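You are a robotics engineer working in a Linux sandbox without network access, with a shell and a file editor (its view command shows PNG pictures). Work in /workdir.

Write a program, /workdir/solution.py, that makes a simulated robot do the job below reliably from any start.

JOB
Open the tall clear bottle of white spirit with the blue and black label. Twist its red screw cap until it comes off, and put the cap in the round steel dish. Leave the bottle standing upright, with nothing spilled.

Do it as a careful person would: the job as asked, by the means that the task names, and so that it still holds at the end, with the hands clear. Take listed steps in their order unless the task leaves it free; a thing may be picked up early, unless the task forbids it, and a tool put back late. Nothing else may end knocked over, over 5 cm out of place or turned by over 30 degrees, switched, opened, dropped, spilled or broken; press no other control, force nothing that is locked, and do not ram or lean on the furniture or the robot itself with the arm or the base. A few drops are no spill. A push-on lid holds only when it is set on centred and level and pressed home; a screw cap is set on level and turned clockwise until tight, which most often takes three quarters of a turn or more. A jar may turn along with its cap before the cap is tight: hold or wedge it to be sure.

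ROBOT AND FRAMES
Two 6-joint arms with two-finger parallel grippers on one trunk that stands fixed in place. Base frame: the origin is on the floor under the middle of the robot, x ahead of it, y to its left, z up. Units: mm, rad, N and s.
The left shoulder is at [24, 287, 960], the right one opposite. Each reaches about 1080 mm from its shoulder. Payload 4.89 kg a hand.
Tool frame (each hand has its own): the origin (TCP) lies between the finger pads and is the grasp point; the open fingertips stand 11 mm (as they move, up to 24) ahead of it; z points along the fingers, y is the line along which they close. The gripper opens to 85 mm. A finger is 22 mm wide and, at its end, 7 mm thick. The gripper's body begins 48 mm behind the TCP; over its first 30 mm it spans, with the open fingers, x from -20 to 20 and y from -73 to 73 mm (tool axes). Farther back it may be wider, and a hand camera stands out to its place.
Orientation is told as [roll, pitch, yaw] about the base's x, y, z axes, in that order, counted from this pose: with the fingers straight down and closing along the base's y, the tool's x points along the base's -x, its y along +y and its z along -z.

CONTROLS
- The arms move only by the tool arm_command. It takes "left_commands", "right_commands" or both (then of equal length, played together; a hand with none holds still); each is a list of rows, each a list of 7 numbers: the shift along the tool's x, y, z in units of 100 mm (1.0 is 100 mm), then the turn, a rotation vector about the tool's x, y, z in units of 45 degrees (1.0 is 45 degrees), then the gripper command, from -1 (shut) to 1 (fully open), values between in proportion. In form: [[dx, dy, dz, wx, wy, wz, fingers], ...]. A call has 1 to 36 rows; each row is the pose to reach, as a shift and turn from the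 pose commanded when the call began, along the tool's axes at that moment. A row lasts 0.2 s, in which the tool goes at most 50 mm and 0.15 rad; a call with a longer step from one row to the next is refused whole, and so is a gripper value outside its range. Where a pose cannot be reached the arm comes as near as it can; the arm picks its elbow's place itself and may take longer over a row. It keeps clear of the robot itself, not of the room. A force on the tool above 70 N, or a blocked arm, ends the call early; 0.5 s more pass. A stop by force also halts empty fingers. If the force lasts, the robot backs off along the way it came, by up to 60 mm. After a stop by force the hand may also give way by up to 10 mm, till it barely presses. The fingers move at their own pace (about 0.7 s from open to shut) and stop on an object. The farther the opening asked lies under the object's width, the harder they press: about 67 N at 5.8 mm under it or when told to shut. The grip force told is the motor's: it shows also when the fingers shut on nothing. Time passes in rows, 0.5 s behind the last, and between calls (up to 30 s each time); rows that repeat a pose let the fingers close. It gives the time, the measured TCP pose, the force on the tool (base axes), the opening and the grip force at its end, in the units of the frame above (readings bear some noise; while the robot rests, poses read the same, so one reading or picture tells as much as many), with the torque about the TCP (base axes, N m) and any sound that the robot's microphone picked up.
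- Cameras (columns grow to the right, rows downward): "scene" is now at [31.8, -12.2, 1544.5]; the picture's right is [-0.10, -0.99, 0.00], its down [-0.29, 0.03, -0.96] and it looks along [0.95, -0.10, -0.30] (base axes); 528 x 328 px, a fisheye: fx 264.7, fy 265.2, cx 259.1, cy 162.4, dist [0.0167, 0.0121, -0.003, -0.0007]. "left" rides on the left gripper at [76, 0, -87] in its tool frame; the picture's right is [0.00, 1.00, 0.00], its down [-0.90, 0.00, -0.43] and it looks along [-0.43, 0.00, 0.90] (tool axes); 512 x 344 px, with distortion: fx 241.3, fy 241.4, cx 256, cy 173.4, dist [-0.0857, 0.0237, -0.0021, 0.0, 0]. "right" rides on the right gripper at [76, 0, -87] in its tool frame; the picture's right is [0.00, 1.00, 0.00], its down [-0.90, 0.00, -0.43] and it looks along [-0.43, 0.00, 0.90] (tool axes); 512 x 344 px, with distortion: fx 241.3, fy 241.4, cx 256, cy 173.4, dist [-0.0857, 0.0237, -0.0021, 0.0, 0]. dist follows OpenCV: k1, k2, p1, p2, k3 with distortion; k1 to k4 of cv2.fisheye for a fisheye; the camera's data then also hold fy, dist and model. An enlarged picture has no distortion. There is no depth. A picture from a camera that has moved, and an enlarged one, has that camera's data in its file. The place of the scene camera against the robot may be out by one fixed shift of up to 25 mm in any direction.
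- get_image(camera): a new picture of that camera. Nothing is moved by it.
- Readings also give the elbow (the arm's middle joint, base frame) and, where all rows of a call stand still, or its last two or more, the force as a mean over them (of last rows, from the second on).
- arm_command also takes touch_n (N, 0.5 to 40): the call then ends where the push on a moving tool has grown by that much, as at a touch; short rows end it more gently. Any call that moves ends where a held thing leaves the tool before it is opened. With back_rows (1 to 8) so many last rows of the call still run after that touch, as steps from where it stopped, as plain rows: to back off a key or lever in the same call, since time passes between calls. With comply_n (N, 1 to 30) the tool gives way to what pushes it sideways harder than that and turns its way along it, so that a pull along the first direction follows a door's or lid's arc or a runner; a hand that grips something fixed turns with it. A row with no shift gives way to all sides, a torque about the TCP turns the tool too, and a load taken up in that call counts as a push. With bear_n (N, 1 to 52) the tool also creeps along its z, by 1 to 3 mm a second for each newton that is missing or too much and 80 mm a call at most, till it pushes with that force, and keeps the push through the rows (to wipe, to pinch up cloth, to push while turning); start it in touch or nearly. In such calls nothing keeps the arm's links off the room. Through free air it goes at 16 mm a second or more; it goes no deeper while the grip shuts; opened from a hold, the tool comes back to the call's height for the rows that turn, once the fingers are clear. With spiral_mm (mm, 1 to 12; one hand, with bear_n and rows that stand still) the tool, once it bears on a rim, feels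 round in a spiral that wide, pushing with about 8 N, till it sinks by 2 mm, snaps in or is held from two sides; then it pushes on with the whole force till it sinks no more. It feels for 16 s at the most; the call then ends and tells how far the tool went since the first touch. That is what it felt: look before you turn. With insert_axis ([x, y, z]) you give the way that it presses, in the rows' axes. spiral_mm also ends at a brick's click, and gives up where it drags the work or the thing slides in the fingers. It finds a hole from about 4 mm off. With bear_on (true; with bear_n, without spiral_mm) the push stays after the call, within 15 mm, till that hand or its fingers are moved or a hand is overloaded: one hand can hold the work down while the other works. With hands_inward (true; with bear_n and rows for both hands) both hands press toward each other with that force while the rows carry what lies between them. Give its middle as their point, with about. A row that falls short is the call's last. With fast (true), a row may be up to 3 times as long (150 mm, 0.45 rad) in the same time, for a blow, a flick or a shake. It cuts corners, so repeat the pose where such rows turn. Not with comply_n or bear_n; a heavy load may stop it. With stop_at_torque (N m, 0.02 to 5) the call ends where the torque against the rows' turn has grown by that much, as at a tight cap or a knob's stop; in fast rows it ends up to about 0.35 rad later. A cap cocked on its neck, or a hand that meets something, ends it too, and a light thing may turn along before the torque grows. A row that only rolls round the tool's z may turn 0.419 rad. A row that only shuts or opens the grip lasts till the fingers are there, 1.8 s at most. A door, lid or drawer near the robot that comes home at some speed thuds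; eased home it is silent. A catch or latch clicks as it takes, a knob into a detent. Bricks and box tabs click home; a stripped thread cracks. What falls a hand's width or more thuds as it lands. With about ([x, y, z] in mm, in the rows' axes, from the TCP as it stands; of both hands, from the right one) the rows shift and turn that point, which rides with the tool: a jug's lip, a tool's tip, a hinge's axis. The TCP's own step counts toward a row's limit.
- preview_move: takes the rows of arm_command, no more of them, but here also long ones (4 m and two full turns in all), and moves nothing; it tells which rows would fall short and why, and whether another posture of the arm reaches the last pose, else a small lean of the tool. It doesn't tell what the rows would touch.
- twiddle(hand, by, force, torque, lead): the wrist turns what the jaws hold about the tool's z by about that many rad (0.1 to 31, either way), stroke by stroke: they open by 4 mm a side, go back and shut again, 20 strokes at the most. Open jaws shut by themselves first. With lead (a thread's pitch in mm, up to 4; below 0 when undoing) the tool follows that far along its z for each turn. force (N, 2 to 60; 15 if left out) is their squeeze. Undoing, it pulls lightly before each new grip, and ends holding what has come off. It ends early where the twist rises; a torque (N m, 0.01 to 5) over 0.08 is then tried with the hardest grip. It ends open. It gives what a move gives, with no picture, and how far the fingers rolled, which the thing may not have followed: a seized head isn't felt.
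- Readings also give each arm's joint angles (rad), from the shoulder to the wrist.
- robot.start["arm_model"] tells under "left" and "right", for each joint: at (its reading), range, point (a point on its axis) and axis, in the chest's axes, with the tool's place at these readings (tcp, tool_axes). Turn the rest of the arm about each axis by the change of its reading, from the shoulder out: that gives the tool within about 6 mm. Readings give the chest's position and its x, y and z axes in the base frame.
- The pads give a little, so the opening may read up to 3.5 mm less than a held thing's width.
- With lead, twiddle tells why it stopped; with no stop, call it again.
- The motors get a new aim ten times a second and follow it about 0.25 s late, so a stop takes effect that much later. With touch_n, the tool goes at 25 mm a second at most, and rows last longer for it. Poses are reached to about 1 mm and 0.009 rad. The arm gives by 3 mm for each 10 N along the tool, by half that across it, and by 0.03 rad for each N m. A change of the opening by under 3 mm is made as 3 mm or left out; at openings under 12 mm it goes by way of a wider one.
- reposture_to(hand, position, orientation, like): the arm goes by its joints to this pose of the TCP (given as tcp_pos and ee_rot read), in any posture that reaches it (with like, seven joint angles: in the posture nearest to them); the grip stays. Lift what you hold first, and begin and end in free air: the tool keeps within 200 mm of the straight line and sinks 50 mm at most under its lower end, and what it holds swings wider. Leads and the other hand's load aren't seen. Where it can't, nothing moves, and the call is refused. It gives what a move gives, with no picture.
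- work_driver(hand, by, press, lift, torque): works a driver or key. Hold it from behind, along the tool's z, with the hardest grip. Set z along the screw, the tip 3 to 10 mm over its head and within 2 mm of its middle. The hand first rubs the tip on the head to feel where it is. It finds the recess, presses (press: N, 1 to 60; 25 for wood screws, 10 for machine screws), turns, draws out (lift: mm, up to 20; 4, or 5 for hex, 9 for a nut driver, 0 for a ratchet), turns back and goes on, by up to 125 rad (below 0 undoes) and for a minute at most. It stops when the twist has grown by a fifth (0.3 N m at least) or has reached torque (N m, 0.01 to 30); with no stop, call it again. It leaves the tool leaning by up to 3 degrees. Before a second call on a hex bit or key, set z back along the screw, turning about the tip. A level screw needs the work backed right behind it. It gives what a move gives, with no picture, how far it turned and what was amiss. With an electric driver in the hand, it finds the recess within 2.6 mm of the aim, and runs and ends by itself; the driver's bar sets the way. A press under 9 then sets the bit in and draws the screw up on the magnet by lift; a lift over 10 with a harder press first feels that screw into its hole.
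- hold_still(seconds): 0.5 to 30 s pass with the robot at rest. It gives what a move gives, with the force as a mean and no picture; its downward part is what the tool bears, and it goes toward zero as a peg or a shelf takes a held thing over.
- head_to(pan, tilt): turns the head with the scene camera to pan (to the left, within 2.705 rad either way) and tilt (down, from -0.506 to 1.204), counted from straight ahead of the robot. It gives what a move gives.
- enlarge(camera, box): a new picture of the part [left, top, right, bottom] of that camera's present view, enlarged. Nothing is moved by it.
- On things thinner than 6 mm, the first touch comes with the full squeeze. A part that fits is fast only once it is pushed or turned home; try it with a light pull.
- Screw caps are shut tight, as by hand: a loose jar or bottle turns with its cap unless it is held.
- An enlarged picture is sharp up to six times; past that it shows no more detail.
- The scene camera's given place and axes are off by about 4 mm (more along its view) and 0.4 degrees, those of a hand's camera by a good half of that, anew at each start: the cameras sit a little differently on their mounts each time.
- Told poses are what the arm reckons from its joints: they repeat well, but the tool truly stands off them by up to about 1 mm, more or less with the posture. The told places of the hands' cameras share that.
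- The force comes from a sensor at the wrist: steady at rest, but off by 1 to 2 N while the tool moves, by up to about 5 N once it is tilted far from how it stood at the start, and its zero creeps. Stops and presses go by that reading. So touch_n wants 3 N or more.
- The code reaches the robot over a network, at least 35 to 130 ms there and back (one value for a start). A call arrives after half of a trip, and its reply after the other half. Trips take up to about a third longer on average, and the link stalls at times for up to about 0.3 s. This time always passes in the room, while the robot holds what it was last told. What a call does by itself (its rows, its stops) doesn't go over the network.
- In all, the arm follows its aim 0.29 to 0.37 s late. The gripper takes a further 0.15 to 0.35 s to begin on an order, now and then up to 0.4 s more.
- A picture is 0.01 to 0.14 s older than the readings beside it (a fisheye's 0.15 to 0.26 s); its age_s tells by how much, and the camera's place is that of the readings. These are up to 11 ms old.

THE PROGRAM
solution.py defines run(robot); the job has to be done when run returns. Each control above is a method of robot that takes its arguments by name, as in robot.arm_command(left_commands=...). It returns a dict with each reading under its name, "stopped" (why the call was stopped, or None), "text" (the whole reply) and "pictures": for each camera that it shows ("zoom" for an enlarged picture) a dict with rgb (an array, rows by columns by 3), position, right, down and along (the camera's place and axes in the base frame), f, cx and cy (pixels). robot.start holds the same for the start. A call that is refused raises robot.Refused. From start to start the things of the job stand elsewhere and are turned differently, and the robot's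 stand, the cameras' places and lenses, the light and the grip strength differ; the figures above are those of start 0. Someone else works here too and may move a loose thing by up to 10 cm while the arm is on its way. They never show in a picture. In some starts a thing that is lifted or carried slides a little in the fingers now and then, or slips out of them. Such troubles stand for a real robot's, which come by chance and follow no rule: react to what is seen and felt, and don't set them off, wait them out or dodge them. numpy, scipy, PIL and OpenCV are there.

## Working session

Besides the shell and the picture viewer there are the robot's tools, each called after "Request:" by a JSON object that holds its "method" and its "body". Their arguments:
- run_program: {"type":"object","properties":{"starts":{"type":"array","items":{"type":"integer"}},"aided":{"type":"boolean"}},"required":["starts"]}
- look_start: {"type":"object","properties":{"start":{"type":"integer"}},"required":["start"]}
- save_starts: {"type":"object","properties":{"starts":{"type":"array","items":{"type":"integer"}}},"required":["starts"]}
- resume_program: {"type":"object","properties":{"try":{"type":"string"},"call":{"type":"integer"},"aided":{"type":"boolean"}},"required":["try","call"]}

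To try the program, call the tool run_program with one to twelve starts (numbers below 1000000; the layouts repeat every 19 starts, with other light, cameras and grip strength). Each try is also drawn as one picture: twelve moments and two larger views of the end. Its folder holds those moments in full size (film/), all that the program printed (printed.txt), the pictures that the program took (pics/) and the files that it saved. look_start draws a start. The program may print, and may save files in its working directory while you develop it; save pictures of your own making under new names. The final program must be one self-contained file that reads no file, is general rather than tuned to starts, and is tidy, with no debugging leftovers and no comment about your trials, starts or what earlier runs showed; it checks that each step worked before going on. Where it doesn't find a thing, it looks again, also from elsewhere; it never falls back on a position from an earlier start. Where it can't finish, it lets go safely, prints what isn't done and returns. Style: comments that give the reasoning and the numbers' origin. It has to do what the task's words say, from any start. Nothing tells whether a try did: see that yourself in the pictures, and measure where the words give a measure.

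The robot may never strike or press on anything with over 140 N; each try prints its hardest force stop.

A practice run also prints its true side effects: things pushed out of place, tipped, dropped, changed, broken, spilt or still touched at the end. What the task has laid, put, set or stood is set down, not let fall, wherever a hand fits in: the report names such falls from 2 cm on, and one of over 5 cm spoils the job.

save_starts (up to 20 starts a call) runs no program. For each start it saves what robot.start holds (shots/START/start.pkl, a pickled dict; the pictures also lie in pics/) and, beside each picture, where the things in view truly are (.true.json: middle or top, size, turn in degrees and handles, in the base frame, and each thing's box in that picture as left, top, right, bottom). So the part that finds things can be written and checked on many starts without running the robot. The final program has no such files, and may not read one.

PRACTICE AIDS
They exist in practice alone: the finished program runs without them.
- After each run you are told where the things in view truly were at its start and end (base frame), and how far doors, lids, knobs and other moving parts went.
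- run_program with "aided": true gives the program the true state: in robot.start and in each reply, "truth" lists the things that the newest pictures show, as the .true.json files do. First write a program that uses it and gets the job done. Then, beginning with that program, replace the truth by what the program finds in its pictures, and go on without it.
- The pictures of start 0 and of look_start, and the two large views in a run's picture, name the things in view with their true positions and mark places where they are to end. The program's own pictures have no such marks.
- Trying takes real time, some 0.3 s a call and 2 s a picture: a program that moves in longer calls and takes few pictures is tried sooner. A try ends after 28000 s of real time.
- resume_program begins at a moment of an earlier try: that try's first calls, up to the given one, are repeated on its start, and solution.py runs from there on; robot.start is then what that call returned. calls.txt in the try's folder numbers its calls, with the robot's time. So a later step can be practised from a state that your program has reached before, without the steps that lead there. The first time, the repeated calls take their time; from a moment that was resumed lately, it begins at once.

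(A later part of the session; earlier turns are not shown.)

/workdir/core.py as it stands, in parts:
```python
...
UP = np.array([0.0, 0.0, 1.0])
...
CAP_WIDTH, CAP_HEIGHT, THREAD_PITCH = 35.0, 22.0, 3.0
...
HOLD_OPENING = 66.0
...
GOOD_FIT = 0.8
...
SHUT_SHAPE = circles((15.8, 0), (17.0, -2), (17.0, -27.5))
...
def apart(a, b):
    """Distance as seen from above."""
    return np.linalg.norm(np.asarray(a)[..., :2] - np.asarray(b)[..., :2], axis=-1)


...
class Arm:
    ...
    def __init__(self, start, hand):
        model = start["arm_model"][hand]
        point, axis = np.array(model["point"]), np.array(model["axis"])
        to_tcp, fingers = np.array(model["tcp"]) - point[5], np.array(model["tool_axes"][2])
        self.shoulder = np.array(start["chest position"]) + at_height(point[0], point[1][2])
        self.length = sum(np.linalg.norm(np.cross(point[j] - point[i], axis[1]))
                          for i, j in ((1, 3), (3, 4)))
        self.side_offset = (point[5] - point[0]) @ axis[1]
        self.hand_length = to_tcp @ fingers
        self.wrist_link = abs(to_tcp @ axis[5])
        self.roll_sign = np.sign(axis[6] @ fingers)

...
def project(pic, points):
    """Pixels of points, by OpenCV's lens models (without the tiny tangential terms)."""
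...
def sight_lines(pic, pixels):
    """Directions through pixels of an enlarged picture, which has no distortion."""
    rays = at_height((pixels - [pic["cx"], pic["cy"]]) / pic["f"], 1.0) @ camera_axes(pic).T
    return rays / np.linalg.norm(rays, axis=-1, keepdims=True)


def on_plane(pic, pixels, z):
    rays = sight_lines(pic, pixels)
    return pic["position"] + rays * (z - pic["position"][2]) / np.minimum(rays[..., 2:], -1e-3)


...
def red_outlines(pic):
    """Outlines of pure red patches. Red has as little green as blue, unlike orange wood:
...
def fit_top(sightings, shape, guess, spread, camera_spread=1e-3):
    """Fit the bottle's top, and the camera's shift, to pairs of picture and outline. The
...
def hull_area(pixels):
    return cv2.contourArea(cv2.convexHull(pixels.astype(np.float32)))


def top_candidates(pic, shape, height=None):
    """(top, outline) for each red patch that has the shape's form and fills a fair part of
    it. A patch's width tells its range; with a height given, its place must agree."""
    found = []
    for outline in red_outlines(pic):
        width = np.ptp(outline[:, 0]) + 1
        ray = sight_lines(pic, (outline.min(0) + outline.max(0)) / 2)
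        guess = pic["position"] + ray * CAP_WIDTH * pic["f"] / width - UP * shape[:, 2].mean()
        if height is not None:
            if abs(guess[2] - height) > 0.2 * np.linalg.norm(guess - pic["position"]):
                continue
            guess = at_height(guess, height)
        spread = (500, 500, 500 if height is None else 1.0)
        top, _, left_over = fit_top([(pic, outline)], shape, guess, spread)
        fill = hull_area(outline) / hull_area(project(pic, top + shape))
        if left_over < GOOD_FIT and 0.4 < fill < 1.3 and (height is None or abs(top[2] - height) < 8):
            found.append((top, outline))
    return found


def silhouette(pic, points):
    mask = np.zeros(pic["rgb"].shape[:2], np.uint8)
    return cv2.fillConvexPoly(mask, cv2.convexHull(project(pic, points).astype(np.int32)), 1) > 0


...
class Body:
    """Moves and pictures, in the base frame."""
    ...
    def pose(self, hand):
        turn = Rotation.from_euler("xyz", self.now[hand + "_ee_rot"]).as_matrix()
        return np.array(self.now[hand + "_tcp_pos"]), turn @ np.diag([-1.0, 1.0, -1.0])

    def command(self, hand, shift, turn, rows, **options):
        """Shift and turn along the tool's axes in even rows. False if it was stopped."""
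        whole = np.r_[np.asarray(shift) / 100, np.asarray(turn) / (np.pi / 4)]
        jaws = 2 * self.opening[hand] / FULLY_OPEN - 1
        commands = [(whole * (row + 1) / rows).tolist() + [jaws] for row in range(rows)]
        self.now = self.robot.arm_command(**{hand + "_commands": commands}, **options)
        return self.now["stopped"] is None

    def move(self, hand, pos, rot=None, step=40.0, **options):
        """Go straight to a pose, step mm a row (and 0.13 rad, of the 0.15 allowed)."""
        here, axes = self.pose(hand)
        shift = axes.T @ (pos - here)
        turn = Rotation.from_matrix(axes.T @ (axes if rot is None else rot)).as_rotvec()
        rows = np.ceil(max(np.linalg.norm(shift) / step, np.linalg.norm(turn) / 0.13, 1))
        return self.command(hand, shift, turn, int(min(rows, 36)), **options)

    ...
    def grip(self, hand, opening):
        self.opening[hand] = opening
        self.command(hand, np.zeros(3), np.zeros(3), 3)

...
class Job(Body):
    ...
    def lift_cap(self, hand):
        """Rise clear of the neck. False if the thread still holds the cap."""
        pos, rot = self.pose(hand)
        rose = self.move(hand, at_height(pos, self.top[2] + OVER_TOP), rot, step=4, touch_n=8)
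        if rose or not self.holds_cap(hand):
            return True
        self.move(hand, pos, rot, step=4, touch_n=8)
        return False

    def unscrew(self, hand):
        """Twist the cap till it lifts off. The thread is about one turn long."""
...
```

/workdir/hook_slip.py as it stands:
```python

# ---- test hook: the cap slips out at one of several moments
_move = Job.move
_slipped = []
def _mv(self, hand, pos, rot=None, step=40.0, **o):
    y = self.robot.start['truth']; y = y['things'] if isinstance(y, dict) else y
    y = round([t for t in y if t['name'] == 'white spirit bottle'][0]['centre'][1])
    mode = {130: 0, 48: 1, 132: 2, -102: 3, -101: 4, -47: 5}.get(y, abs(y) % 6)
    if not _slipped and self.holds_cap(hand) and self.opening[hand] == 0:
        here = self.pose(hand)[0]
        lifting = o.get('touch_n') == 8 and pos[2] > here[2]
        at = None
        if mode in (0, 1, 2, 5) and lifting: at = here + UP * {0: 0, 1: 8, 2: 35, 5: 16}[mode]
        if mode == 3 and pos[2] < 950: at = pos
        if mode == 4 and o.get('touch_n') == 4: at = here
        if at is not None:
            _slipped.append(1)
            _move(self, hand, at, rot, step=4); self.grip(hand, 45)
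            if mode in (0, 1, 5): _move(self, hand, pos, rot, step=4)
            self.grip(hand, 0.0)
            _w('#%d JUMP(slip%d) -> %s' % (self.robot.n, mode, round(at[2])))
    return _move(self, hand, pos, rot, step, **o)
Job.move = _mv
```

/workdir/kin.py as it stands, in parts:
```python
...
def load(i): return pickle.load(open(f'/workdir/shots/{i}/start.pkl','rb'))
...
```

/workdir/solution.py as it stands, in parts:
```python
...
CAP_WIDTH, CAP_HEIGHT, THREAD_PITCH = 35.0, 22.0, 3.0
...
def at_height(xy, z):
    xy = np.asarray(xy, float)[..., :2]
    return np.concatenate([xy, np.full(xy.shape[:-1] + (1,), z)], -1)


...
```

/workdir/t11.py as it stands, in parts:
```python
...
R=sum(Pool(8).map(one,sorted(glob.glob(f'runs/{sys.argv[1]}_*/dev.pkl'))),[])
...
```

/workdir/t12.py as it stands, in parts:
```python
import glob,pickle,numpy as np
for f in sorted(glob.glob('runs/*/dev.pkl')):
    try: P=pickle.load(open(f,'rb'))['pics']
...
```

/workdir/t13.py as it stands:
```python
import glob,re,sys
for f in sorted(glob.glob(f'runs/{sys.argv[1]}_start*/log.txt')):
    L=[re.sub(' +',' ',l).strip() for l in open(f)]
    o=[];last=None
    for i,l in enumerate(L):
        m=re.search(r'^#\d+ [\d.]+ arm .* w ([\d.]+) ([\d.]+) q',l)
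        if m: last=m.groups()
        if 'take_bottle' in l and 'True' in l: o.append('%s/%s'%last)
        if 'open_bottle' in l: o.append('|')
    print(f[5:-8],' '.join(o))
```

```bash
cd /workdir && sed -n '104,112p' runs/020_start3/calls.txt | cut -c1-150; cat core.py > solution.py; cat >> solution.py <<'E'

def run(robot):
    np.set_printoptions(precision=1, suppress=True)
    b = Body.__new__(Body); b.robot = robot; b.now = robot.start; b.opening = {'left': HOLD_OPENING, 'right': 0.0}
    b.roll = lambda h: b.now[h + '_joint angles'][6]
    h = 'right'
    def say(t):
        T = b.now['truth']; T = T['things'] if isinstance(T, dict) else T
        print(t, b.now[h + '_tcp_pos'], b.now[h + '_force'], b.now[h + '_moment'][2], b.now[h + '_gripper_width'], (b.now['stopped'] or '')[:20], [(x['centre'], x['tilt'], x['yaw']) for x in T if x['name'] == 'lid'])
    for dz in (3, 3, 3):
        b.grip(h, 50); b.move(h, b.pose(h)[0] + dz * UP); b.grip(h, 0); say('grip')
        p = b.pose(h)[0]
        ok = b.move(h, p + 30 * UP, step=4, touch_n=8); say('lift')
        if ok: return
        b.move(h, p)
    for turn in (0.3, 0.3, -0.4, -0.4, -0.4):
        b.command(h, np.zeros(3), UP * turn, 5); say('turn %s' % turn)
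    ok = b.move(h, p + 30 * UP, step=4, touch_n=20); say('lift')
E
```

```text
104 119.5 s enlarge
105 121.5 s arm_command
106 121.5 s enlarge
107 122.7 s arm_command
108 124.4 s arm_command
109 126.6 s arm_command
110 127.7 s arm_command
111 128.7 s arm_command
112 144.0 s twiddle
```

Request:
{"method": "resume_program", "body": {"try": "020_start3", "call": 109, "aided": true}}

```text
start 3: the program ran to its end; ended at 160 s after 21 calls; force stops 0; side effects: spirit was pushed out of place; spirit is still touched; spirit/cap is still touched; picture: runs/021_start3/film.png
truly, at the start (base frame, mm): white spirit bottle middle [858.0, 132.0, 921.0], turned 172.0 degrees; steel parts dish middle [794.0, -482.0, 821.0], turned 78.0 degrees
truly, at the end (base frame, mm): white spirit bottle middle [779.0, -31.0, 921.0], turned 162.0 degrees; steel parts dish middle [794.0, -482.0, 821.0], turned 78.0 degrees; lid middle [779.0, -31.0, 1069.0], turned 123.0 degrees; sanding block middle [1025.0, -270.0, 815.0], turned -82.0 degrees; spare bar clamp jaw middle [1066.0, 197.0, 813.0], slid to 60.0 (shut 30.0, open 325.0); spare bar clamp clutch lever middle [1057.0, 213.0, 813.0], turned to -0.0 degrees (shut 0.0, open 14.0); spare bar clamp middle [1053.0, 299.0, 813.0], turned -90.0 degrees; spare bar clamp screw handle middle [1013.0, 284.0, 813.0], turned to 0.0 degrees (shut -432.0, open 4032.0); bar clamp screw handle middle [1164.0, -179.0, 813.0], turned to 0.0 degrees (shut -432.0, open 4032.0)
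truly, parts that move: spare bar clamp screw handle turns from -432 (shut) to 4032 (open) degrees: 0 at the start, 0 to 0 on the way, 0 at the end; spare bar clamp clutch lever turns from 0 (shut) to 14 (open) degrees: -0 at the start, -0 to -0 on the way, -0 at the end; spare bar clamp jaw slides from 30 (shut) to 325 (open) mm: 60 at the start, 60 to 60 on the way, 60 at the end; bar clamp screw handle turns from -432 (shut) to 4032 (open) degrees: 0 at the start, 0 to 0 on the way, 0 at the end
grip [779.6, -30.6, 1052.9] [-0.3, -0.9, 0.2] 0.02 33.9  [([779.0, -31.0, 1039.0], 0, 88.0)]
lift [779.6, -30.5, 1052.9] [-1.1, 0.1, 0.5] 0.02 33.9 stopped in row 3 (ri [([779.0, -31.0, 1039.0], 0, 88.0)]
grip [779.4, -30.5, 1056.1] [-0.6, -0.5, 0.2] 0.0 33.9  [([779.0, -31.0, 1039.0], 0, 88.0)]
lift [779.6, -30.7, 1056.2] [-0.6, -0.7, 0.3] 0.01 33.9 stopped in row 3 (ri [([779.0, -31.0, 1039.0], 0, 88.0)]
grip [779.6, -30.6, 1059.2] [-0.3, -0.4, -0.1] 0.02 33.9  [([779.0, -31.0, 1039.0], 0, 88.0)]
lift [779.8, -30.5, 1059.2] [-1.2, -0.1, 0.5] 0.02 33.9 stopped in row 3 (ri [([780.0, -31.0, 1039.0], 0, 88.0)]
turn 0.3 [779.6, -30.5, 1059.0] [-0.1, 1.3, 0.2] 0.04 33.9  [([779.0, -31.0, 1038.0], 0, 71.0)]
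turn 0.3 [779.4, -30.4, 1058.8] [1.6, -0.5, -2.2] 0.03 33.9  [([779.0, -31.0, 1038.0], 0, 54.0)]
turn -0.4 [779.7, -30.3, 1059.1] [0.0, -0.5, -2.7] -0.03 33.9  [([779.0, -31.0, 1038.0], 0, 77.0)]
turn -0.4 [779.5, -30.4, 1060.1] [-0.3, -0.2, 0.1] 0.0 33.9  [([779.0, -31.0, 1039.0], 0, 100.0)]
turn -0.4 [779.5, -30.5, 1059.2] [-0.2, -0.1, 0.0] 0.01 33.9  [([780.0, -31.0, 1039.0], 0, 123.0)]
lift [779.1, -30.4, 1089.5] [-0.1, -0.4, -0.3] -0.02 33.9  [([779.0, -31.0, 1069.0], 0, 123.0)]
```

```bash
cd /workdir && python3 - <<'E'
s=open('solution.py').read()
i=s.index("    for dz in (3, 3, 3):")
s=s[:i]+'''    for z in (1054.0, 1052.5, 1051.0, 1049.5, 1055.5):
        b.grip(h, 50); b.move(h, at_height(b.pose(h)[0], z)); b.grip(h, 0)
        b.command(h, np.zeros(3), UP * -0.15, 3); say('turn')
        b.command(h, np.zeros(3), UP * 0.15, 3)
    b.now = robot.twiddle(hand=h, by=-9.0, force=30.0, torque=1.5, lead=-THREAD_PITCH); say('twiddle'); print(b.now['text'][-200:])
'''
open('solution.py','w').write(s)
E
```

```text
(no output)
```

Request:
{"method": "resume_program", "body": {"try": "020_start3", "call": 109, "aided": true}}

```text
start 3: the program ran to its end; ended at 178 s after 26 calls; force stops 0; side effects: spirit was pushed out of place; spirit is still touched; picture: runs/022_start3/film.png
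truly, at the start (base frame, mm): white spirit bottle middle [858.0, 132.0, 921.0], turned 172.0 degrees; steel parts dish middle [794.0, -482.0, 821.0], turned 78.0 degrees
truly, at the end (base frame, mm): white spirit bottle middle [779.0, -30.0, 922.0], turned 175.0 degrees; steel parts dish middle [794.0, -482.0, 821.0], turned 78.0 degrees; lid middle [779.0, -30.0, 1039.0], turned 102.0 degrees; sanding block middle [1025.0, -270.0, 815.0], turned -82.0 degrees; spare bar clamp jaw middle [1066.0, 197.0, 813.0], slid to 60.0 (shut 30.0, open 325.0); spare bar clamp middle [1053.0, 299.0, 813.0], turned -90.0 degrees; spare bar clamp screw handle middle [1013.0, 284.0, 813.0], turned to 0.0 degrees (shut -432.0, open 4032.0); bar clamp screw handle middle [1164.0, -179.0, 813.0], turned to 0.0 degrees (shut -432.0, open 4032.0)
truly, parts that move: spare bar clamp jaw slides from 30 (shut) to 325 (open) mm: 60 at the start, 60 to 60 on the way, 60 at the end; spare bar clamp screw handle turns from -432 (shut) to 4032 (open) degrees: 0 at the start, 0 to 0 on the way, 0 at the end; bar clamp screw handle turns from -432 (shut) to 4032 (open) degrees: 0 at the start, 0 to 0 on the way, 0 at the end
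turn [778.8, -30.4, 1054.2] [-1.7, 0.7, 0.0] -1.39 33.9  [([779.0, -31.0, 1039.0], 0, 94.0)]
turn [778.6, -30.4, 1052.3] [-1.3, 0.9, 0.2] -1.34 33.9  [([778.0, -31.0, 1039.0], 0, 94.0)]
turn [778.7, -30.4, 1051.6] [-0.6, 0.9, 2.6] -1.2 33.9  [([778.0, -31.0, 1039.0], 0, 94.0)]
turn [778.9, -30.5, 1050.1] [-0.9, 0.8, 2.1] -1.21 33.6  [([779.0, -31.0, 1039.0], 0, 94.0)]
turn [778.9, -30.3, 1055.6] [-0.9, 1.6, 2.5] -1.21 33.9  [([778.0, -31.0, 1039.0], 0, 94.0)]
twiddle [779.0, -29.6, 1055.8] [-0.6, -0.2, 0.2] 0.0 50.7 the twist at the wri [([779.0, -30.0, 1039.0], 0, 102.0)]
.0, 960.0]
chest axes: [[1.0, 0.0, 0.0], [0.0, 1.0, 0.0], [0.0, 0.0, 1.0]]
head pan, tilt: [0.002, 0.618]
fingers rolled: -0.157
strokes: 2
stopped: the twist at the wrist rose to the torque asked for
```

```bash
cd /workdir && python3 - <<'E'
s=open('core.py').read()
def rep(old,new):
    global s
    assert s.count(old)==1,(s.count(old),old)
    s=s.replace(old,new)
rep('''        """Rise clear of the neck. False if the thread still holds the cap."""
''','''        """Rise clear of the neck. False if the thread still holds the cap; that is then run
        in a little, since it jams when turned back from the thread's very start."""
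''')
rep('''        self.move(hand, pos, rot, step=4, touch_n=8)
        return False
''','''        self.move(hand, pos, rot, step=4, touch_n=8)
        self.now = self.robot.twiddle(hand=hand, by=0.8, force=30.0, torque=0.3, lead=THREAD_PITCH)
        return False
''')
open('core.py','w').write(s)
E
cat core.py dev.py hook_slip.py > solution.py; python3 -c "import solution"; rm -f log.txt
```

```text
(no output)
```

Request:
{"method": "run_program", "body": {"starts": [1,2,3,37], "aided": true}}

```text
start 1: the program ran to its end; ended at 185 s after 160 calls; force stops 0; side effects: none; picture: runs/023_start1/film.png
truly, at the start (base frame, mm): white spirit bottle middle [848.0, 130.0, 921.0], turned -97.0 degrees; steel parts dish middle [823.0, -143.0, 821.0], turned -150.0 degrees
truly, at the end (base frame, mm): white spirit bottle middle [848.0, 131.0, 921.0], turned -95.0 degrees; steel parts dish middle [823.0, -143.0, 821.0], turned -150.0 degrees
truly, parts that move: spare bar clamp screw handle turns from -432 (shut) to 4032 (open) degrees: 0 at the start, 0 to 0 on the way, 0 at the end; spare bar clamp clutch lever turns from 0 (shut) to 14 (open) degrees: -0 at the start, -0 to -0 on the way, -0 at the end; spare bar clamp jaw slides from 30 (shut) to 325 (open) mm: 60 at the start, 60 to 60 on the way, 60 at the end; bar clamp screw handle turns from -432 (shut) to 4032 (open) degrees: 0 at the start, 0 to 0 on the way, 0 at the end; spare bar clamp pad slides from -3 (shut) to 28 (open) mm: 0 at the start, 0 to 0 on the way, 0 at the end; bar clamp pad slides from -3 (shut) to 28 (open) mm: 0 at the start, 0 to 0 on the way, 0 at the end; bar clamp clutch lever turns from 0 (shut) to 14 (open) degrees: -0 at the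 start, -0 to -0 on the way, -0 at the end; bar clamp jaw slides from 30 (shut) to 325 (open) mm: 122.5 at the start, 122.5 to 122.5 on the way, 122.5 at the end
Done: the cap is in the dish, and the open bottle stands in its place.

start 2: the program ran to its end; ended at 247 s after 190 calls; force stops 0; side effects: none; picture: runs/023_start2/film.png
truly, at the start (base frame, mm): white spirit bottle middle [920.0, 48.0, 921.0], turned 71.0 degrees; steel parts dish middle [865.0, -221.0, 821.0], turned 180.0 degrees
truly, at the end (base frame, mm): white spirit bottle middle [922.0, 46.0, 921.0], turned 82.0 degrees; steel parts dish middle [865.0, -221.0, 821.0], turned 180.0 degrees
truly, parts that move: spare bar clamp screw handle turns from -432 (shut) to 4032 (open) degrees: 0 at the start, 0 to 0 on the way, 0 at the end; spare bar clamp pad slides from -3 (shut) to 28 (open) mm: 0 at the start, 0 to 0 on the way, 0 at the end; spare bar clamp clutch lever turns from 0 (shut) to 14 (open) degrees: -0 at the start, -0 to -0 on the way, -0 at the end; spare bar clamp jaw slides from 30 (shut) to 325 (open) mm: 60 at the start, 60 to 60 on the way, 60 at the end; bar clamp screw handle turns from -432 (shut) to 4032 (open) degrees: 0 at the start, 0 to 0 on the way, 0 at the end; caliper power button slides from 0 (shut) to 1 (open) mm: -0 at the start, -0 to -0 on the way, -0 at the end; caliper zero button slides from 0 (shut) to 1 (open) mm: -0 at the start, -0 to -0 on the way, -0 at the end; caliper slider slides from 0 (shut) to 150 (open) mm: 0 at the start, 0 to 0 on the way, 0 at the end
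Done: the cap is in the dish, and the open bottle stands in its place.

start 3: the program ran to its end; ended at 199 s after 147 calls; force stops 0; side effects: none; picture: runs/023_start3/film.png
truly, at the start (base frame, mm): white spirit bottle middle [858.0, 132.0, 921.0], turned 172.0 degrees; steel parts dish middle [794.0, -482.0, 821.0], turned 78.0 degrees
truly, at the end (base frame, mm): white spirit bottle middle [856.0, 132.0, 921.0], turned 175.0 degrees; steel parts dish middle [794.0, -482.0, 821.0], turned 78.0 degrees
truly, parts that move: spare bar clamp screw handle turns from -432 (shut) to 4032 (open) degrees: 0 at the start, 0 to 0 on the way, 0 at the end; spare bar clamp clutch lever turns from 0 (shut) to 14 (open) degrees: -0 at the start, -0 to -0 on the way, -0 at the end; spare bar clamp jaw slides from 30 (shut) to 325 (open) mm: 60 at the start, 60 to 60 on the way, 60 at the end; bar clamp screw handle turns from -432 (shut) to 4032 (open) degrees: 0 at the start, 0 to 0 on the way, 0 at the end; spare bar clamp pad slides from -3 (shut) to 28 (open) mm: 0 at the start, 0 to 0 on the way, 0 at the end
Done: the cap is in the dish, and the open bottle stands in its place.

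start 37: the program ran to its end; ended at 244 s after 201 calls; force stops 0; side effects: none; picture: runs/023_start37/film.png
truly, at the start (base frame, mm): white spirit bottle middle [914.0, -47.0, 921.0], turned 75.0 degrees; steel parts dish middle [868.0, -375.0, 821.0], turned 166.0 degrees
truly, at the end (base frame, mm): white spirit bottle middle [917.0, -47.0, 921.0], turned 76.0 degrees; steel parts dish middle [868.0, -375.0, 821.0], turned 166.0 degrees
truly, parts that move: spare bar clamp pad slides from -3 (shut) to 28 (open) mm: 0 at the start, 0 to 0 on the way, 0 at the end; spare bar clamp clutch lever turns from 0 (shut) to 14 (open) degrees: -0 at the start, -0 to -0 on the way, -0 at the end; spare bar clamp jaw slides from 30 (shut) to 325 (open) mm: 60 at the start, 60 to 60 on the way, 60 at the end; spare bar clamp screw handle turns from -432 (shut) to 4032 (open) degrees: 0 at the start, 0 to 0 on the way, 0 at the end; bar clamp screw handle turns from -432 (shut) to 4032 (open) degrees: 0 at the start, 0 to 0 on the way, 0 at the end; bar clamp clutch lever turns from 0 (shut) to 14 (open) degrees: -0 at the start, -0 to -0 on the way, -0 at the end; bar clamp pad slides from -3 (shut) to 28 (open) mm: 0 at the start, 0 to 0 on the way, 0 at the end; bar clamp jaw slides from 30 (shut) to 325 (open) mm: 122.5 at the start, 122.5 to 122.5 on the way, 122.5 at the end
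Done: the cap is in the dish, and the open bottle stands in its place.
```

```bash
cd /workdir && python3 sm.py 023 | cut -c1-300; grep -h ' twi ' runs/023_start{1,3}/log.txt | sed -e 's/  */ /g' | cut -c1-200; python3 t13.py 023
```

```text
023_start1 call[0.1 0.8 1.1] blind#48 takel(-2) carry takel(-2) calr[-0.6 0.1 0.1] JUMPslip0=1059#111 calr[-0. 0.1 1.1] OPEN PUT=T lid [824.0, -143.0, 825.0] 0 carry | dish err 20
023_start2 call[0.5 -0.5 0.6] takel(-2) carry takel(-4) calr[-0.6 -0.5 -0.4] JUMPslip1=1066#98 calr[-0.6 -0.3 -0.4] OPEN PUT=T lid [867.0, -221.0, 825.0] 0 carry takel(-4) carry takel(-4) carry | dish err 22
023_start3 call[0.3 0. 0.4] takel(-2) carry takel(0) calr[-0.1 -0.9 -0.6] JUMPslip2=1093#95 calr[-0.3 -0.4 -0.6] OPEN PUT=T lid [795.0, -483.0, 825.0] 0 carry | dish err 11
023_start37 calr[0.4 0.2 -0.4] call[0.1 0.1 -0.4] takel(-2) carry blind#71 blind#82 blind#84 takel(-4) carry blind#93 blind#104 blind#106 takel(-4) carry takel(-3) calr[-0.2 0.3 -1.4] JUMPslip5=1073#152 calr[-0.5 0.3 -0.4] OPEN PUT=T lid [867.0, -376.0, 825.0] 0 carry | dish err 24
 #107 108.3 twi r [772.8, -3.9, 1058.6] F [-0.6, -0.2, -0.2] Mz -0.01 w 34.4 79.0 q 0.511 -2.592 ['fingers rolled: -4.189', 'strokes: 2', 'stopped: it has come off its thread and is still held']
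 #92 98.2 twi r [779.8, -31.4, 1058.1] F [-0.7, 0.3, -0.3] Mz -0.01 w 33.9 67.5 q 0.565 -2.587 ['fingers rolled: -4.189', 'strokes: 2', 'stopped: it has come off its thread and is still held']
 #112 140.6 twi r [778.8, -30.0, 1050.8] F [-0.1, -0.2, 0.2] Mz 0.01 w 50.7 0.2 q 0.597 2.239 ['fingers rolled: 0.803', 'strokes: 1']
 #113 151.5 twi r [779.1, -30.5, 1057.8] F [0.0, -0.2, -0.4] Mz 0.0 w 33.9 70.0 q 0.574 -2.644 ['fingers rolled: -4.887', 'strokes: 2', 'stopped: it has come off its thread and is still held']
023_start1 69.2/28.3 69.2/25.4 |
023_start2 70.6/35.9 69.8/36.0 | 68.6/27.4 68.6/22.3
023_start3 70.0/25.2 70.0/23.7 |
023_start37 69.2/26.1 69.2/26.0 69.2/27.4 69.2/27.0 |
```

View /workdir/runs/023_start2/film.png

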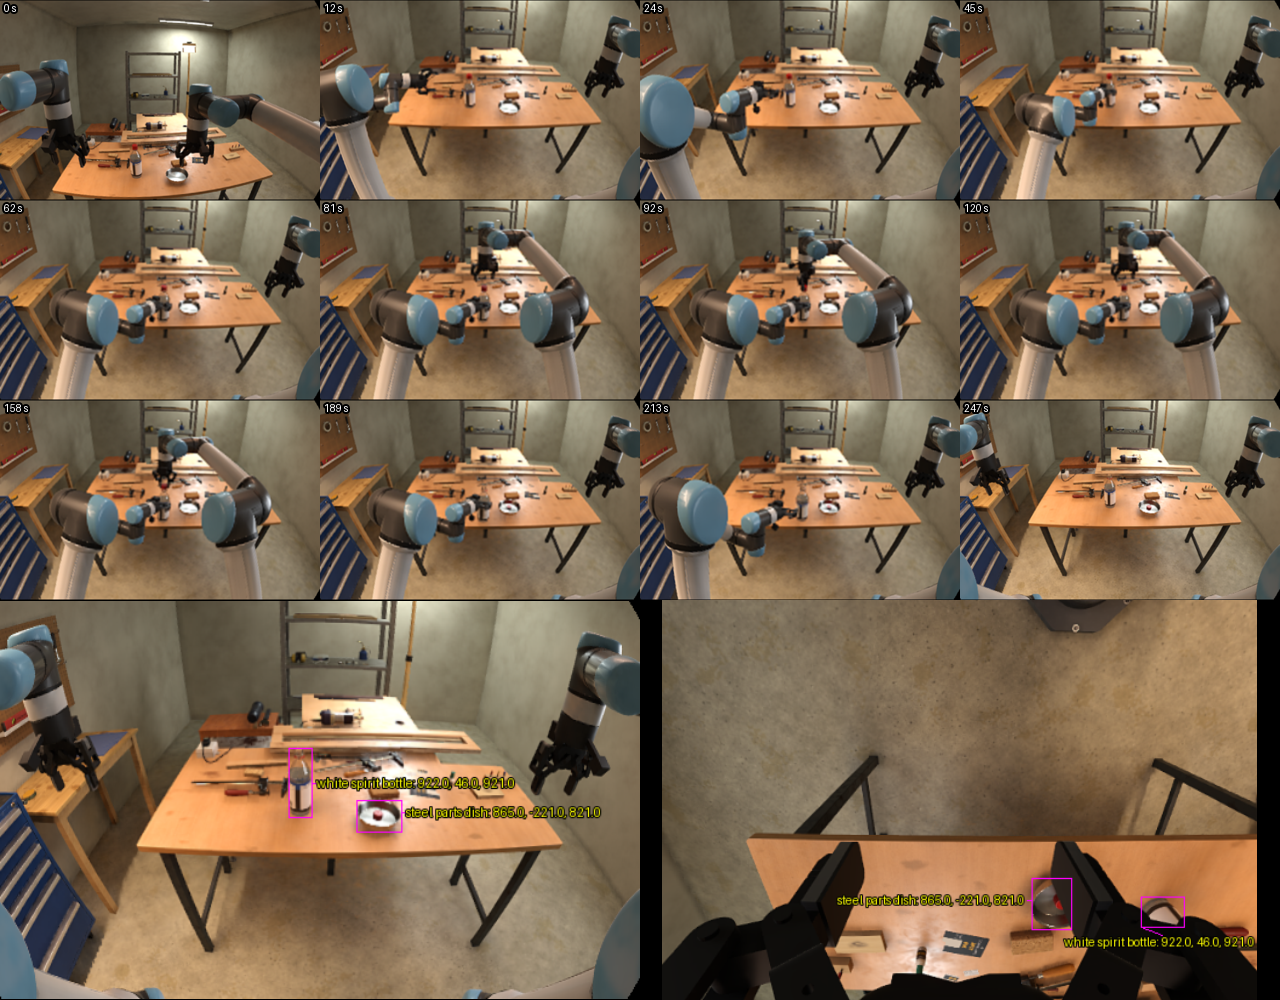

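```bash
cd /workdir && cat > t17.py <<'E'
import pickle,glob,numpy as np,core,cv2
from core import *
seen={}
for f in sorted(glob.glob('runs/*/dev.pkl')):
    st=int(f.split('start')[1].split('/')[0])
    if st%19 in seen: continue
    D=pickle.load(open(f,'rb')); pts=[]
    for n,cam,p,T,sh in D['pics']:
        if cam!='scene' or n>33: continue
        b=T.get('white spirit bottle')
        for o in red_outlines(p):
            P=on_plane(p,o,805.)
            if b is not None and apart(P.mean(0),on_plane(p,project(p,np.array(b['centre'])+[0,0,111.]),805.))<60: continue
            if cv2.contourArea(o.astype(np.float32))*(np.linalg.norm(P.mean(0)-p['position'])/p['f'])**2>40: pts.append(P[::3,:2])
    seen[st%19]=np.vstack(pts) if pts else np.zeros((0,2))
im=np.full((700,900,3),255,np.uint8)
for k,P in seen.items():
    c=tuple(int(v) for v in cv2.applyColorMap(np.uint8([[k*13]]),cv2.COLORMAP_JET)[0,0])
    for x,y in P:
        if x<1900: cv2.circle(im,(int(450-y/2),int(700-(x-500)/2)),1,c,-1)
for x in range(600,1900,200): cv2.line(im,(0,int(700-(x-500)/2)),(900,int(700-(x-500)/2)),(200,200,200)); cv2.putText(im,str(x),(0,int(700-(x-500)/2)),0,0.5,(0,0,0))
cv2.line(im,(450,0),(450,700),(200,200,200))
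cv2.imwrite('m.png',im); print(sorted(seen))
E
python3 t17.py
```

```text
[1, 2, 3, 4, 5, 6, 7, 8, 9, 10, 13, 14, 15, 16, 18]
```

View /workdir/m.png

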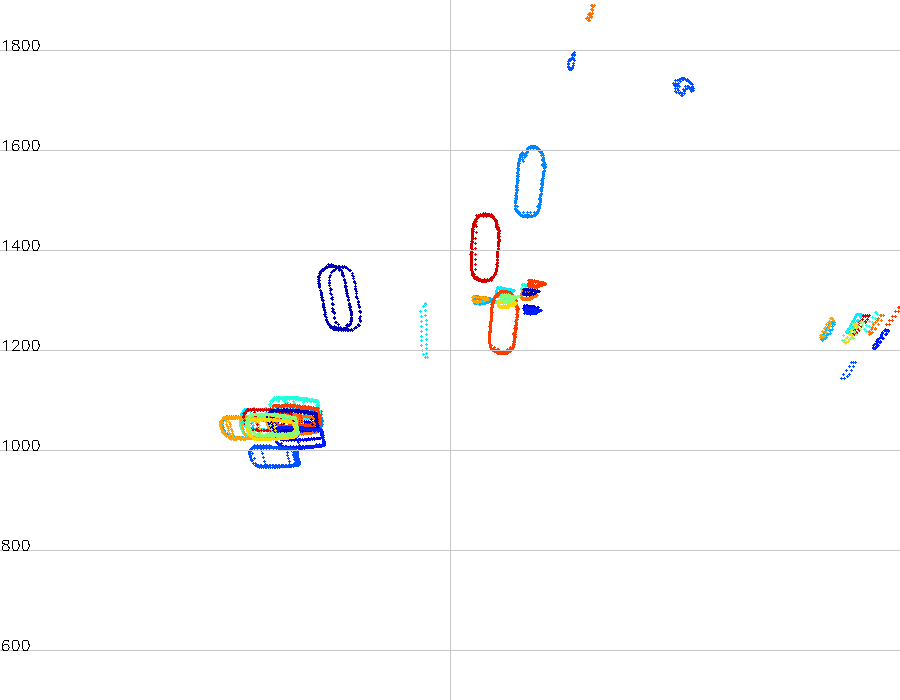

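```bash
cd /workdir && cp core.py core_v3.py && python3 - <<'E'
s=open('core.py').read()
def rep(old,new):
    global s
    assert s.count(old)==1,(s.count(old),old)
    s=s.replace(old,new)
i=s.index("def top_candidates("); j=s.index("def silhouette(")
s=s[:i]+'''def trimmed(outline):
    """The outline without offshoots under half as thick as its body. A red pencil or the
    like makes those when it lies behind the cap."""
    corner = outline.min(0) - 2
    mask = np.zeros((np.ptp(outline, axis=0) + 5).astype(int)[::-1], np.uint8)
    depth = ndimage.distance_transform_edt(cv2.fillPoly(mask, [(outline - corner).astype(np.int32)], 1))
    body = ndimage.distance_transform_edt(depth < 0.5 * depth.max()) < 0.65 * depth.max()
    return np.argwhere(body & (mask > 0))[:, ::-1] + corner


def as_top(pic, outline, shape, height):
    """The bottle's top, if the patch has the shape's form and fills a fair part of it; else
    None. The patch's width tells its range; with a height given, its place must agree."""
    width = np.ptp(outline[:, 0]) + 1
    ray = sight_lines(pic, (outline.min(0) + outline.max(0)) / 2)
    guess = pic["position"] + ray * CAP_WIDTH * pic["f"] / width - UP * shape[:, 2].mean()
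    if height is not None:
        if abs(guess[2] - height) > 0.2 * np.linalg.norm(guess - pic["position"]):
            return None
        guess = at_height(guess, height)
    spread = (500, 500, 500 if height is None else 1.0)
    top, _, left_over = fit_top([(pic, outline)], shape, guess, spread)
    fill = hull_area(outline) / hull_area(project(pic, top + shape))
    fits = left_over < GOOD_FIT and 0.4 < fill < 1.3 and (height is None or abs(top[2] - height) < 8)
    return top if fits else None


def top_candidates(pic, shape, height=None):
    """(top, outline) for each red patch that could be the bottle's."""
    found = []
    for outline in red_outlines(pic):
        top = as_top(pic, outline, shape, height)
        if top is None and shape is SHUT_SHAPE:
            outline = trimmed(outline)
            top = as_top(pic, outline, shape, height)
        if top is not None:
            found.append((top, outline))
    return found


'''+s[j:]
open('core.py','w').write(s)
E
cat > t18.py <<'E'
# synthetic red stub next to the cap in real scene pictures
import pickle,glob,numpy as np,core,core_v3,cv2
from core import *
rng=np.random.default_rng(0); R={'old':[],'new':[]}; ims=[]
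for f in sorted(glob.glob('runs/01[57]*/dev.pkl')):
    D=pickle.load(open(f,'rb'))
    P=[x for x in D['pics'] if x[1]=='scene' and x[2]['f']>1300 and x[0]<30 and 'white spirit bottle' in x[3]]
    for n,cam,p,T,sh in P[:1]:
        true=np.array(T['white spirit bottle']['centre'])+[0,0,125.]
        c=core_v3.top_candidates(p,core_v3.SHUT_SHAPE)
        if not c: continue
        t0,o=min(c,key=lambda c:np.linalg.norm(c[0]-true)); s=p['f']/np.linalg.norm(t0-p['position'])
        col=p['rgb'][int(o[:,1].max()-10*s),int(o[:,0].mean())].tolist()
        for k in range(8):
            a=o[rng.integers(len(o))]; ang=rng.normal(0,0.4); h=np.array([np.cos(ang),np.sin(ang)])*rng.uniform(10,22)*s
            im=p['rgb'].copy(); cv2.line(im,tuple((a-h).astype(int).tolist()),tuple((a+h).astype(int).tolist()),col,int(7*s))
            q={**p,'rgb':im}
            for name,m in (('old',core_v3),('new',core)):
                for hk in (None,t0[2]):
                    C=m.top_candidates(q,m.SHUT_SHAPE,hk); e=min([np.linalg.norm(c[0]-t0) for c in C],default=np.inf); R[name].append(e)
for k,v in R.items():
    v=np.array(v).reshape(-1,2)
    for j,lab in enumerate(('free','known')):
        x=v[:,j]; ok=x<150; print(k,lab,len(x),'found %.2f'%ok.mean(),np.percentile(x[ok],[50,90,100]).round(1))
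E
python3 t18.py; python3 t11.py '01[57]' | cut -c1-400
```

```text
old free 144 found 0.08 [ 41.7  88.5 112.6]
old known 144 found 0.07 [ 0.8 12.3 13.4]
new free 144 found 0.69 [ 42.2  76.1 131.5]
new known 144 found 0.77 [ 1.2  3.3 13.4]
missed []
false [('015_start100', 175, False, np.False_, np.float64(-178.01768646057462), np.float64(-98.9717211974291), np.float64(0.7206724404823917), 0.5410555720827437, np.False_), ('015_start100', 178, False, np.False_, np.float64(-241.3196803456683), np.float64(-99.17209775171145), np.float64(0.6897101819837297), 0.5212255080994612, np.False_), ('015_start101', 113, False, np.False_, np.float64(-159.0
True 345 x [-4.4 -2.8 -0.   1.4  2.9] y [-2.2 -1.2 -0.1  0.7  1.4] fit [1.4 3.1 6.6] fill [ 83.8  91.6  99.7 106.2] label 0.6666666666666666
False 86 x [-4.5 -4.2 -0.9  0.8  1.7] y [-2.3 -1.3  0.1  1.   2.2] fit [1.8 2.9 5.7] fill [42.5 45.4 51.9 67.1] label 0.43023255813953487
[]
```

```bash
cd /workdir && for k in 0.51 0.55; do sed -i -E "s/(depth < 0.5 \* depth.max\(\)\) < )[0-9.]+/\1$k/" core.py; echo $k; python3 t18.py | grep new; done;  for k in "0.7 0.71" "0.7 0.75"; do set -- $k; sed -i -E "s/depth < [0-9.]+ \* depth.max\(\)\) < [0-9.]+/depth < $1 * depth.max()) < $2/" core.py; echo $k; python3 t18.py | grep new; done
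```

```text
0.51
new free 144 found 0.83 [ 13.4  40.1 112.6]
new known 144 found 0.97 [ 0.6  4.3 13.4]
0.55
new free 144 found 0.80 [ 18.1  47.4 112.6]
new known 144 found 0.94 [ 0.6  3.8 13.4]
0.7 0.71
new free 144 found 0.85 [ 23.3  60.8 112.6]
new known 144 found 0.99 [ 0.8  3.5 13.4]
0.7 0.75
new free 144 found 0.85 [ 12.4  32.7 112.6]
new known 144 found 0.99 [ 0.6  3.  13.4]
```

```bash
cd /workdir && sed -e 's/im=p\[.rgb.\].copy(); cv2.line(im,tuple((a-h).astype(int).tolist()),tuple((a+h).astype(int).tolist()),col,int(7\*s))/ang=rng.uniform(0,6.28); u=np.array([np.cos(ang),np.sin(ang)]); c0=(o.min(0)+o.max(0))\/2+u*rng.uniform(-5,17)*s; v=u[::-1]*[1,-1]; im=p["rgb"].copy(); cv2.fillConvexPoly(im,np.array([c0+v*200,c0-v*200,c0-v*200+u*200,c0+v*200+u*200]).astype(np.int32),(40,40,40))/' t18.py > t19.py; sed -i 's/np.percentile(x\[ok\],\[50,90,100\])/np.percentile(x[ok],[50,80,90,95,100])/' t19.py; python3 t19.py;  python3 t11.py '01[57]' | cut -c1-200 | grep -v ^false; python3 t14.py '01[57]' | head -2
```

```text
old free 144 found 0.41 [ 11.3  31.7  80.  121.5 138.9]
old known 144 found 0.42 [ 0.5  1.4  4.3  4.9 13. ]
new free 144 found 0.48 [ 11.8  34.9  80.  115.6 138.9]
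new known 144 found 0.53 [ 0.7  5.8 12.2 17.1 23.1]
missed []
True 345 x [-4.4 -2.8 -0.   1.4  2.9] y [-2.2 -1.2 -0.1  0.7  1.4] fit [1.4 3.1 5. ] fill [ 83.8  91.6  99.7 106.2] label 0.6666666666666666
False 86 x [-4.5 -4.2 -0.9  0.8  1.7] y [-2.3 -1.3  0.1  1.   2.2] fit [1.8 2.9 5.7] fill [42.5 45.4 51.9 67.1] label 0.43023255813953487
[]
145 missed 0
range mean -4.6 sd 4.0 [-13.4 -12.8 -10.3  -4.4  -1.    6.6   7.9] side [-2.1 -1.4  0.   1.2  1.4]
```

```bash
cd /workdir && python3 - <<'E'
s=open('core.py').read()
def rep(old,new):
    global s
    assert s.count(old)==1,(s.count(old),old)
    s=s.replace(old,new)
rep("def as_top(pic, outline, shape, height):","def as_top(pic, outline, shape, height, least_fill):")
rep("0.4 < fill < 1.3","least_fill < fill < 1.3")
rep('''        top = as_top(pic, outline, shape, height)
        if top is None and shape is SHUT_SHAPE:
            outline = trimmed(outline)
            top = as_top(pic, outline, shape, height)
''','''        top = as_top(pic, outline, shape, height, least_fill=0.4)  # the neck hides half the ring
        if top is None and shape is SHUT_SHAPE:
            outline = trimmed(outline)
            top = as_top(pic, outline, shape, height, least_fill=0.85)
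''')
rep('''without offshoots under half as thick as its body.''','''without offshoots under 0.7 times as thick as its body.''')
open('core.py','w').write(s)
E
python3 t19.py | grep new; python3 t18.py | grep new; sed -i 's/least_fill=0.85/least_fill=0.8/' core.py;  python3 t19.py | grep new; python3 t18.py | grep new
```

```text
new free 144 found 0.44 [ 11.7  33.9  91.5 119.6 138.9]
new known 144 found 0.42 [ 0.5  1.4  4.5  5.4 13. ]
new free 144 found 0.85 [ 12.4  32.7 112.6]
new known 144 found 0.99 [ 0.6  3.  13.4]
new free 144 found 0.44 [ 11.8  34.9  89.6 118.9 138.9]
new known 144 found 0.44 [ 0.6  3.2  4.9 10.5 13. ]
new free 144 found 0.85 [ 12.4  32.7 112.6]
new known 144 found 0.99 [ 0.6  3.  13.4]
```

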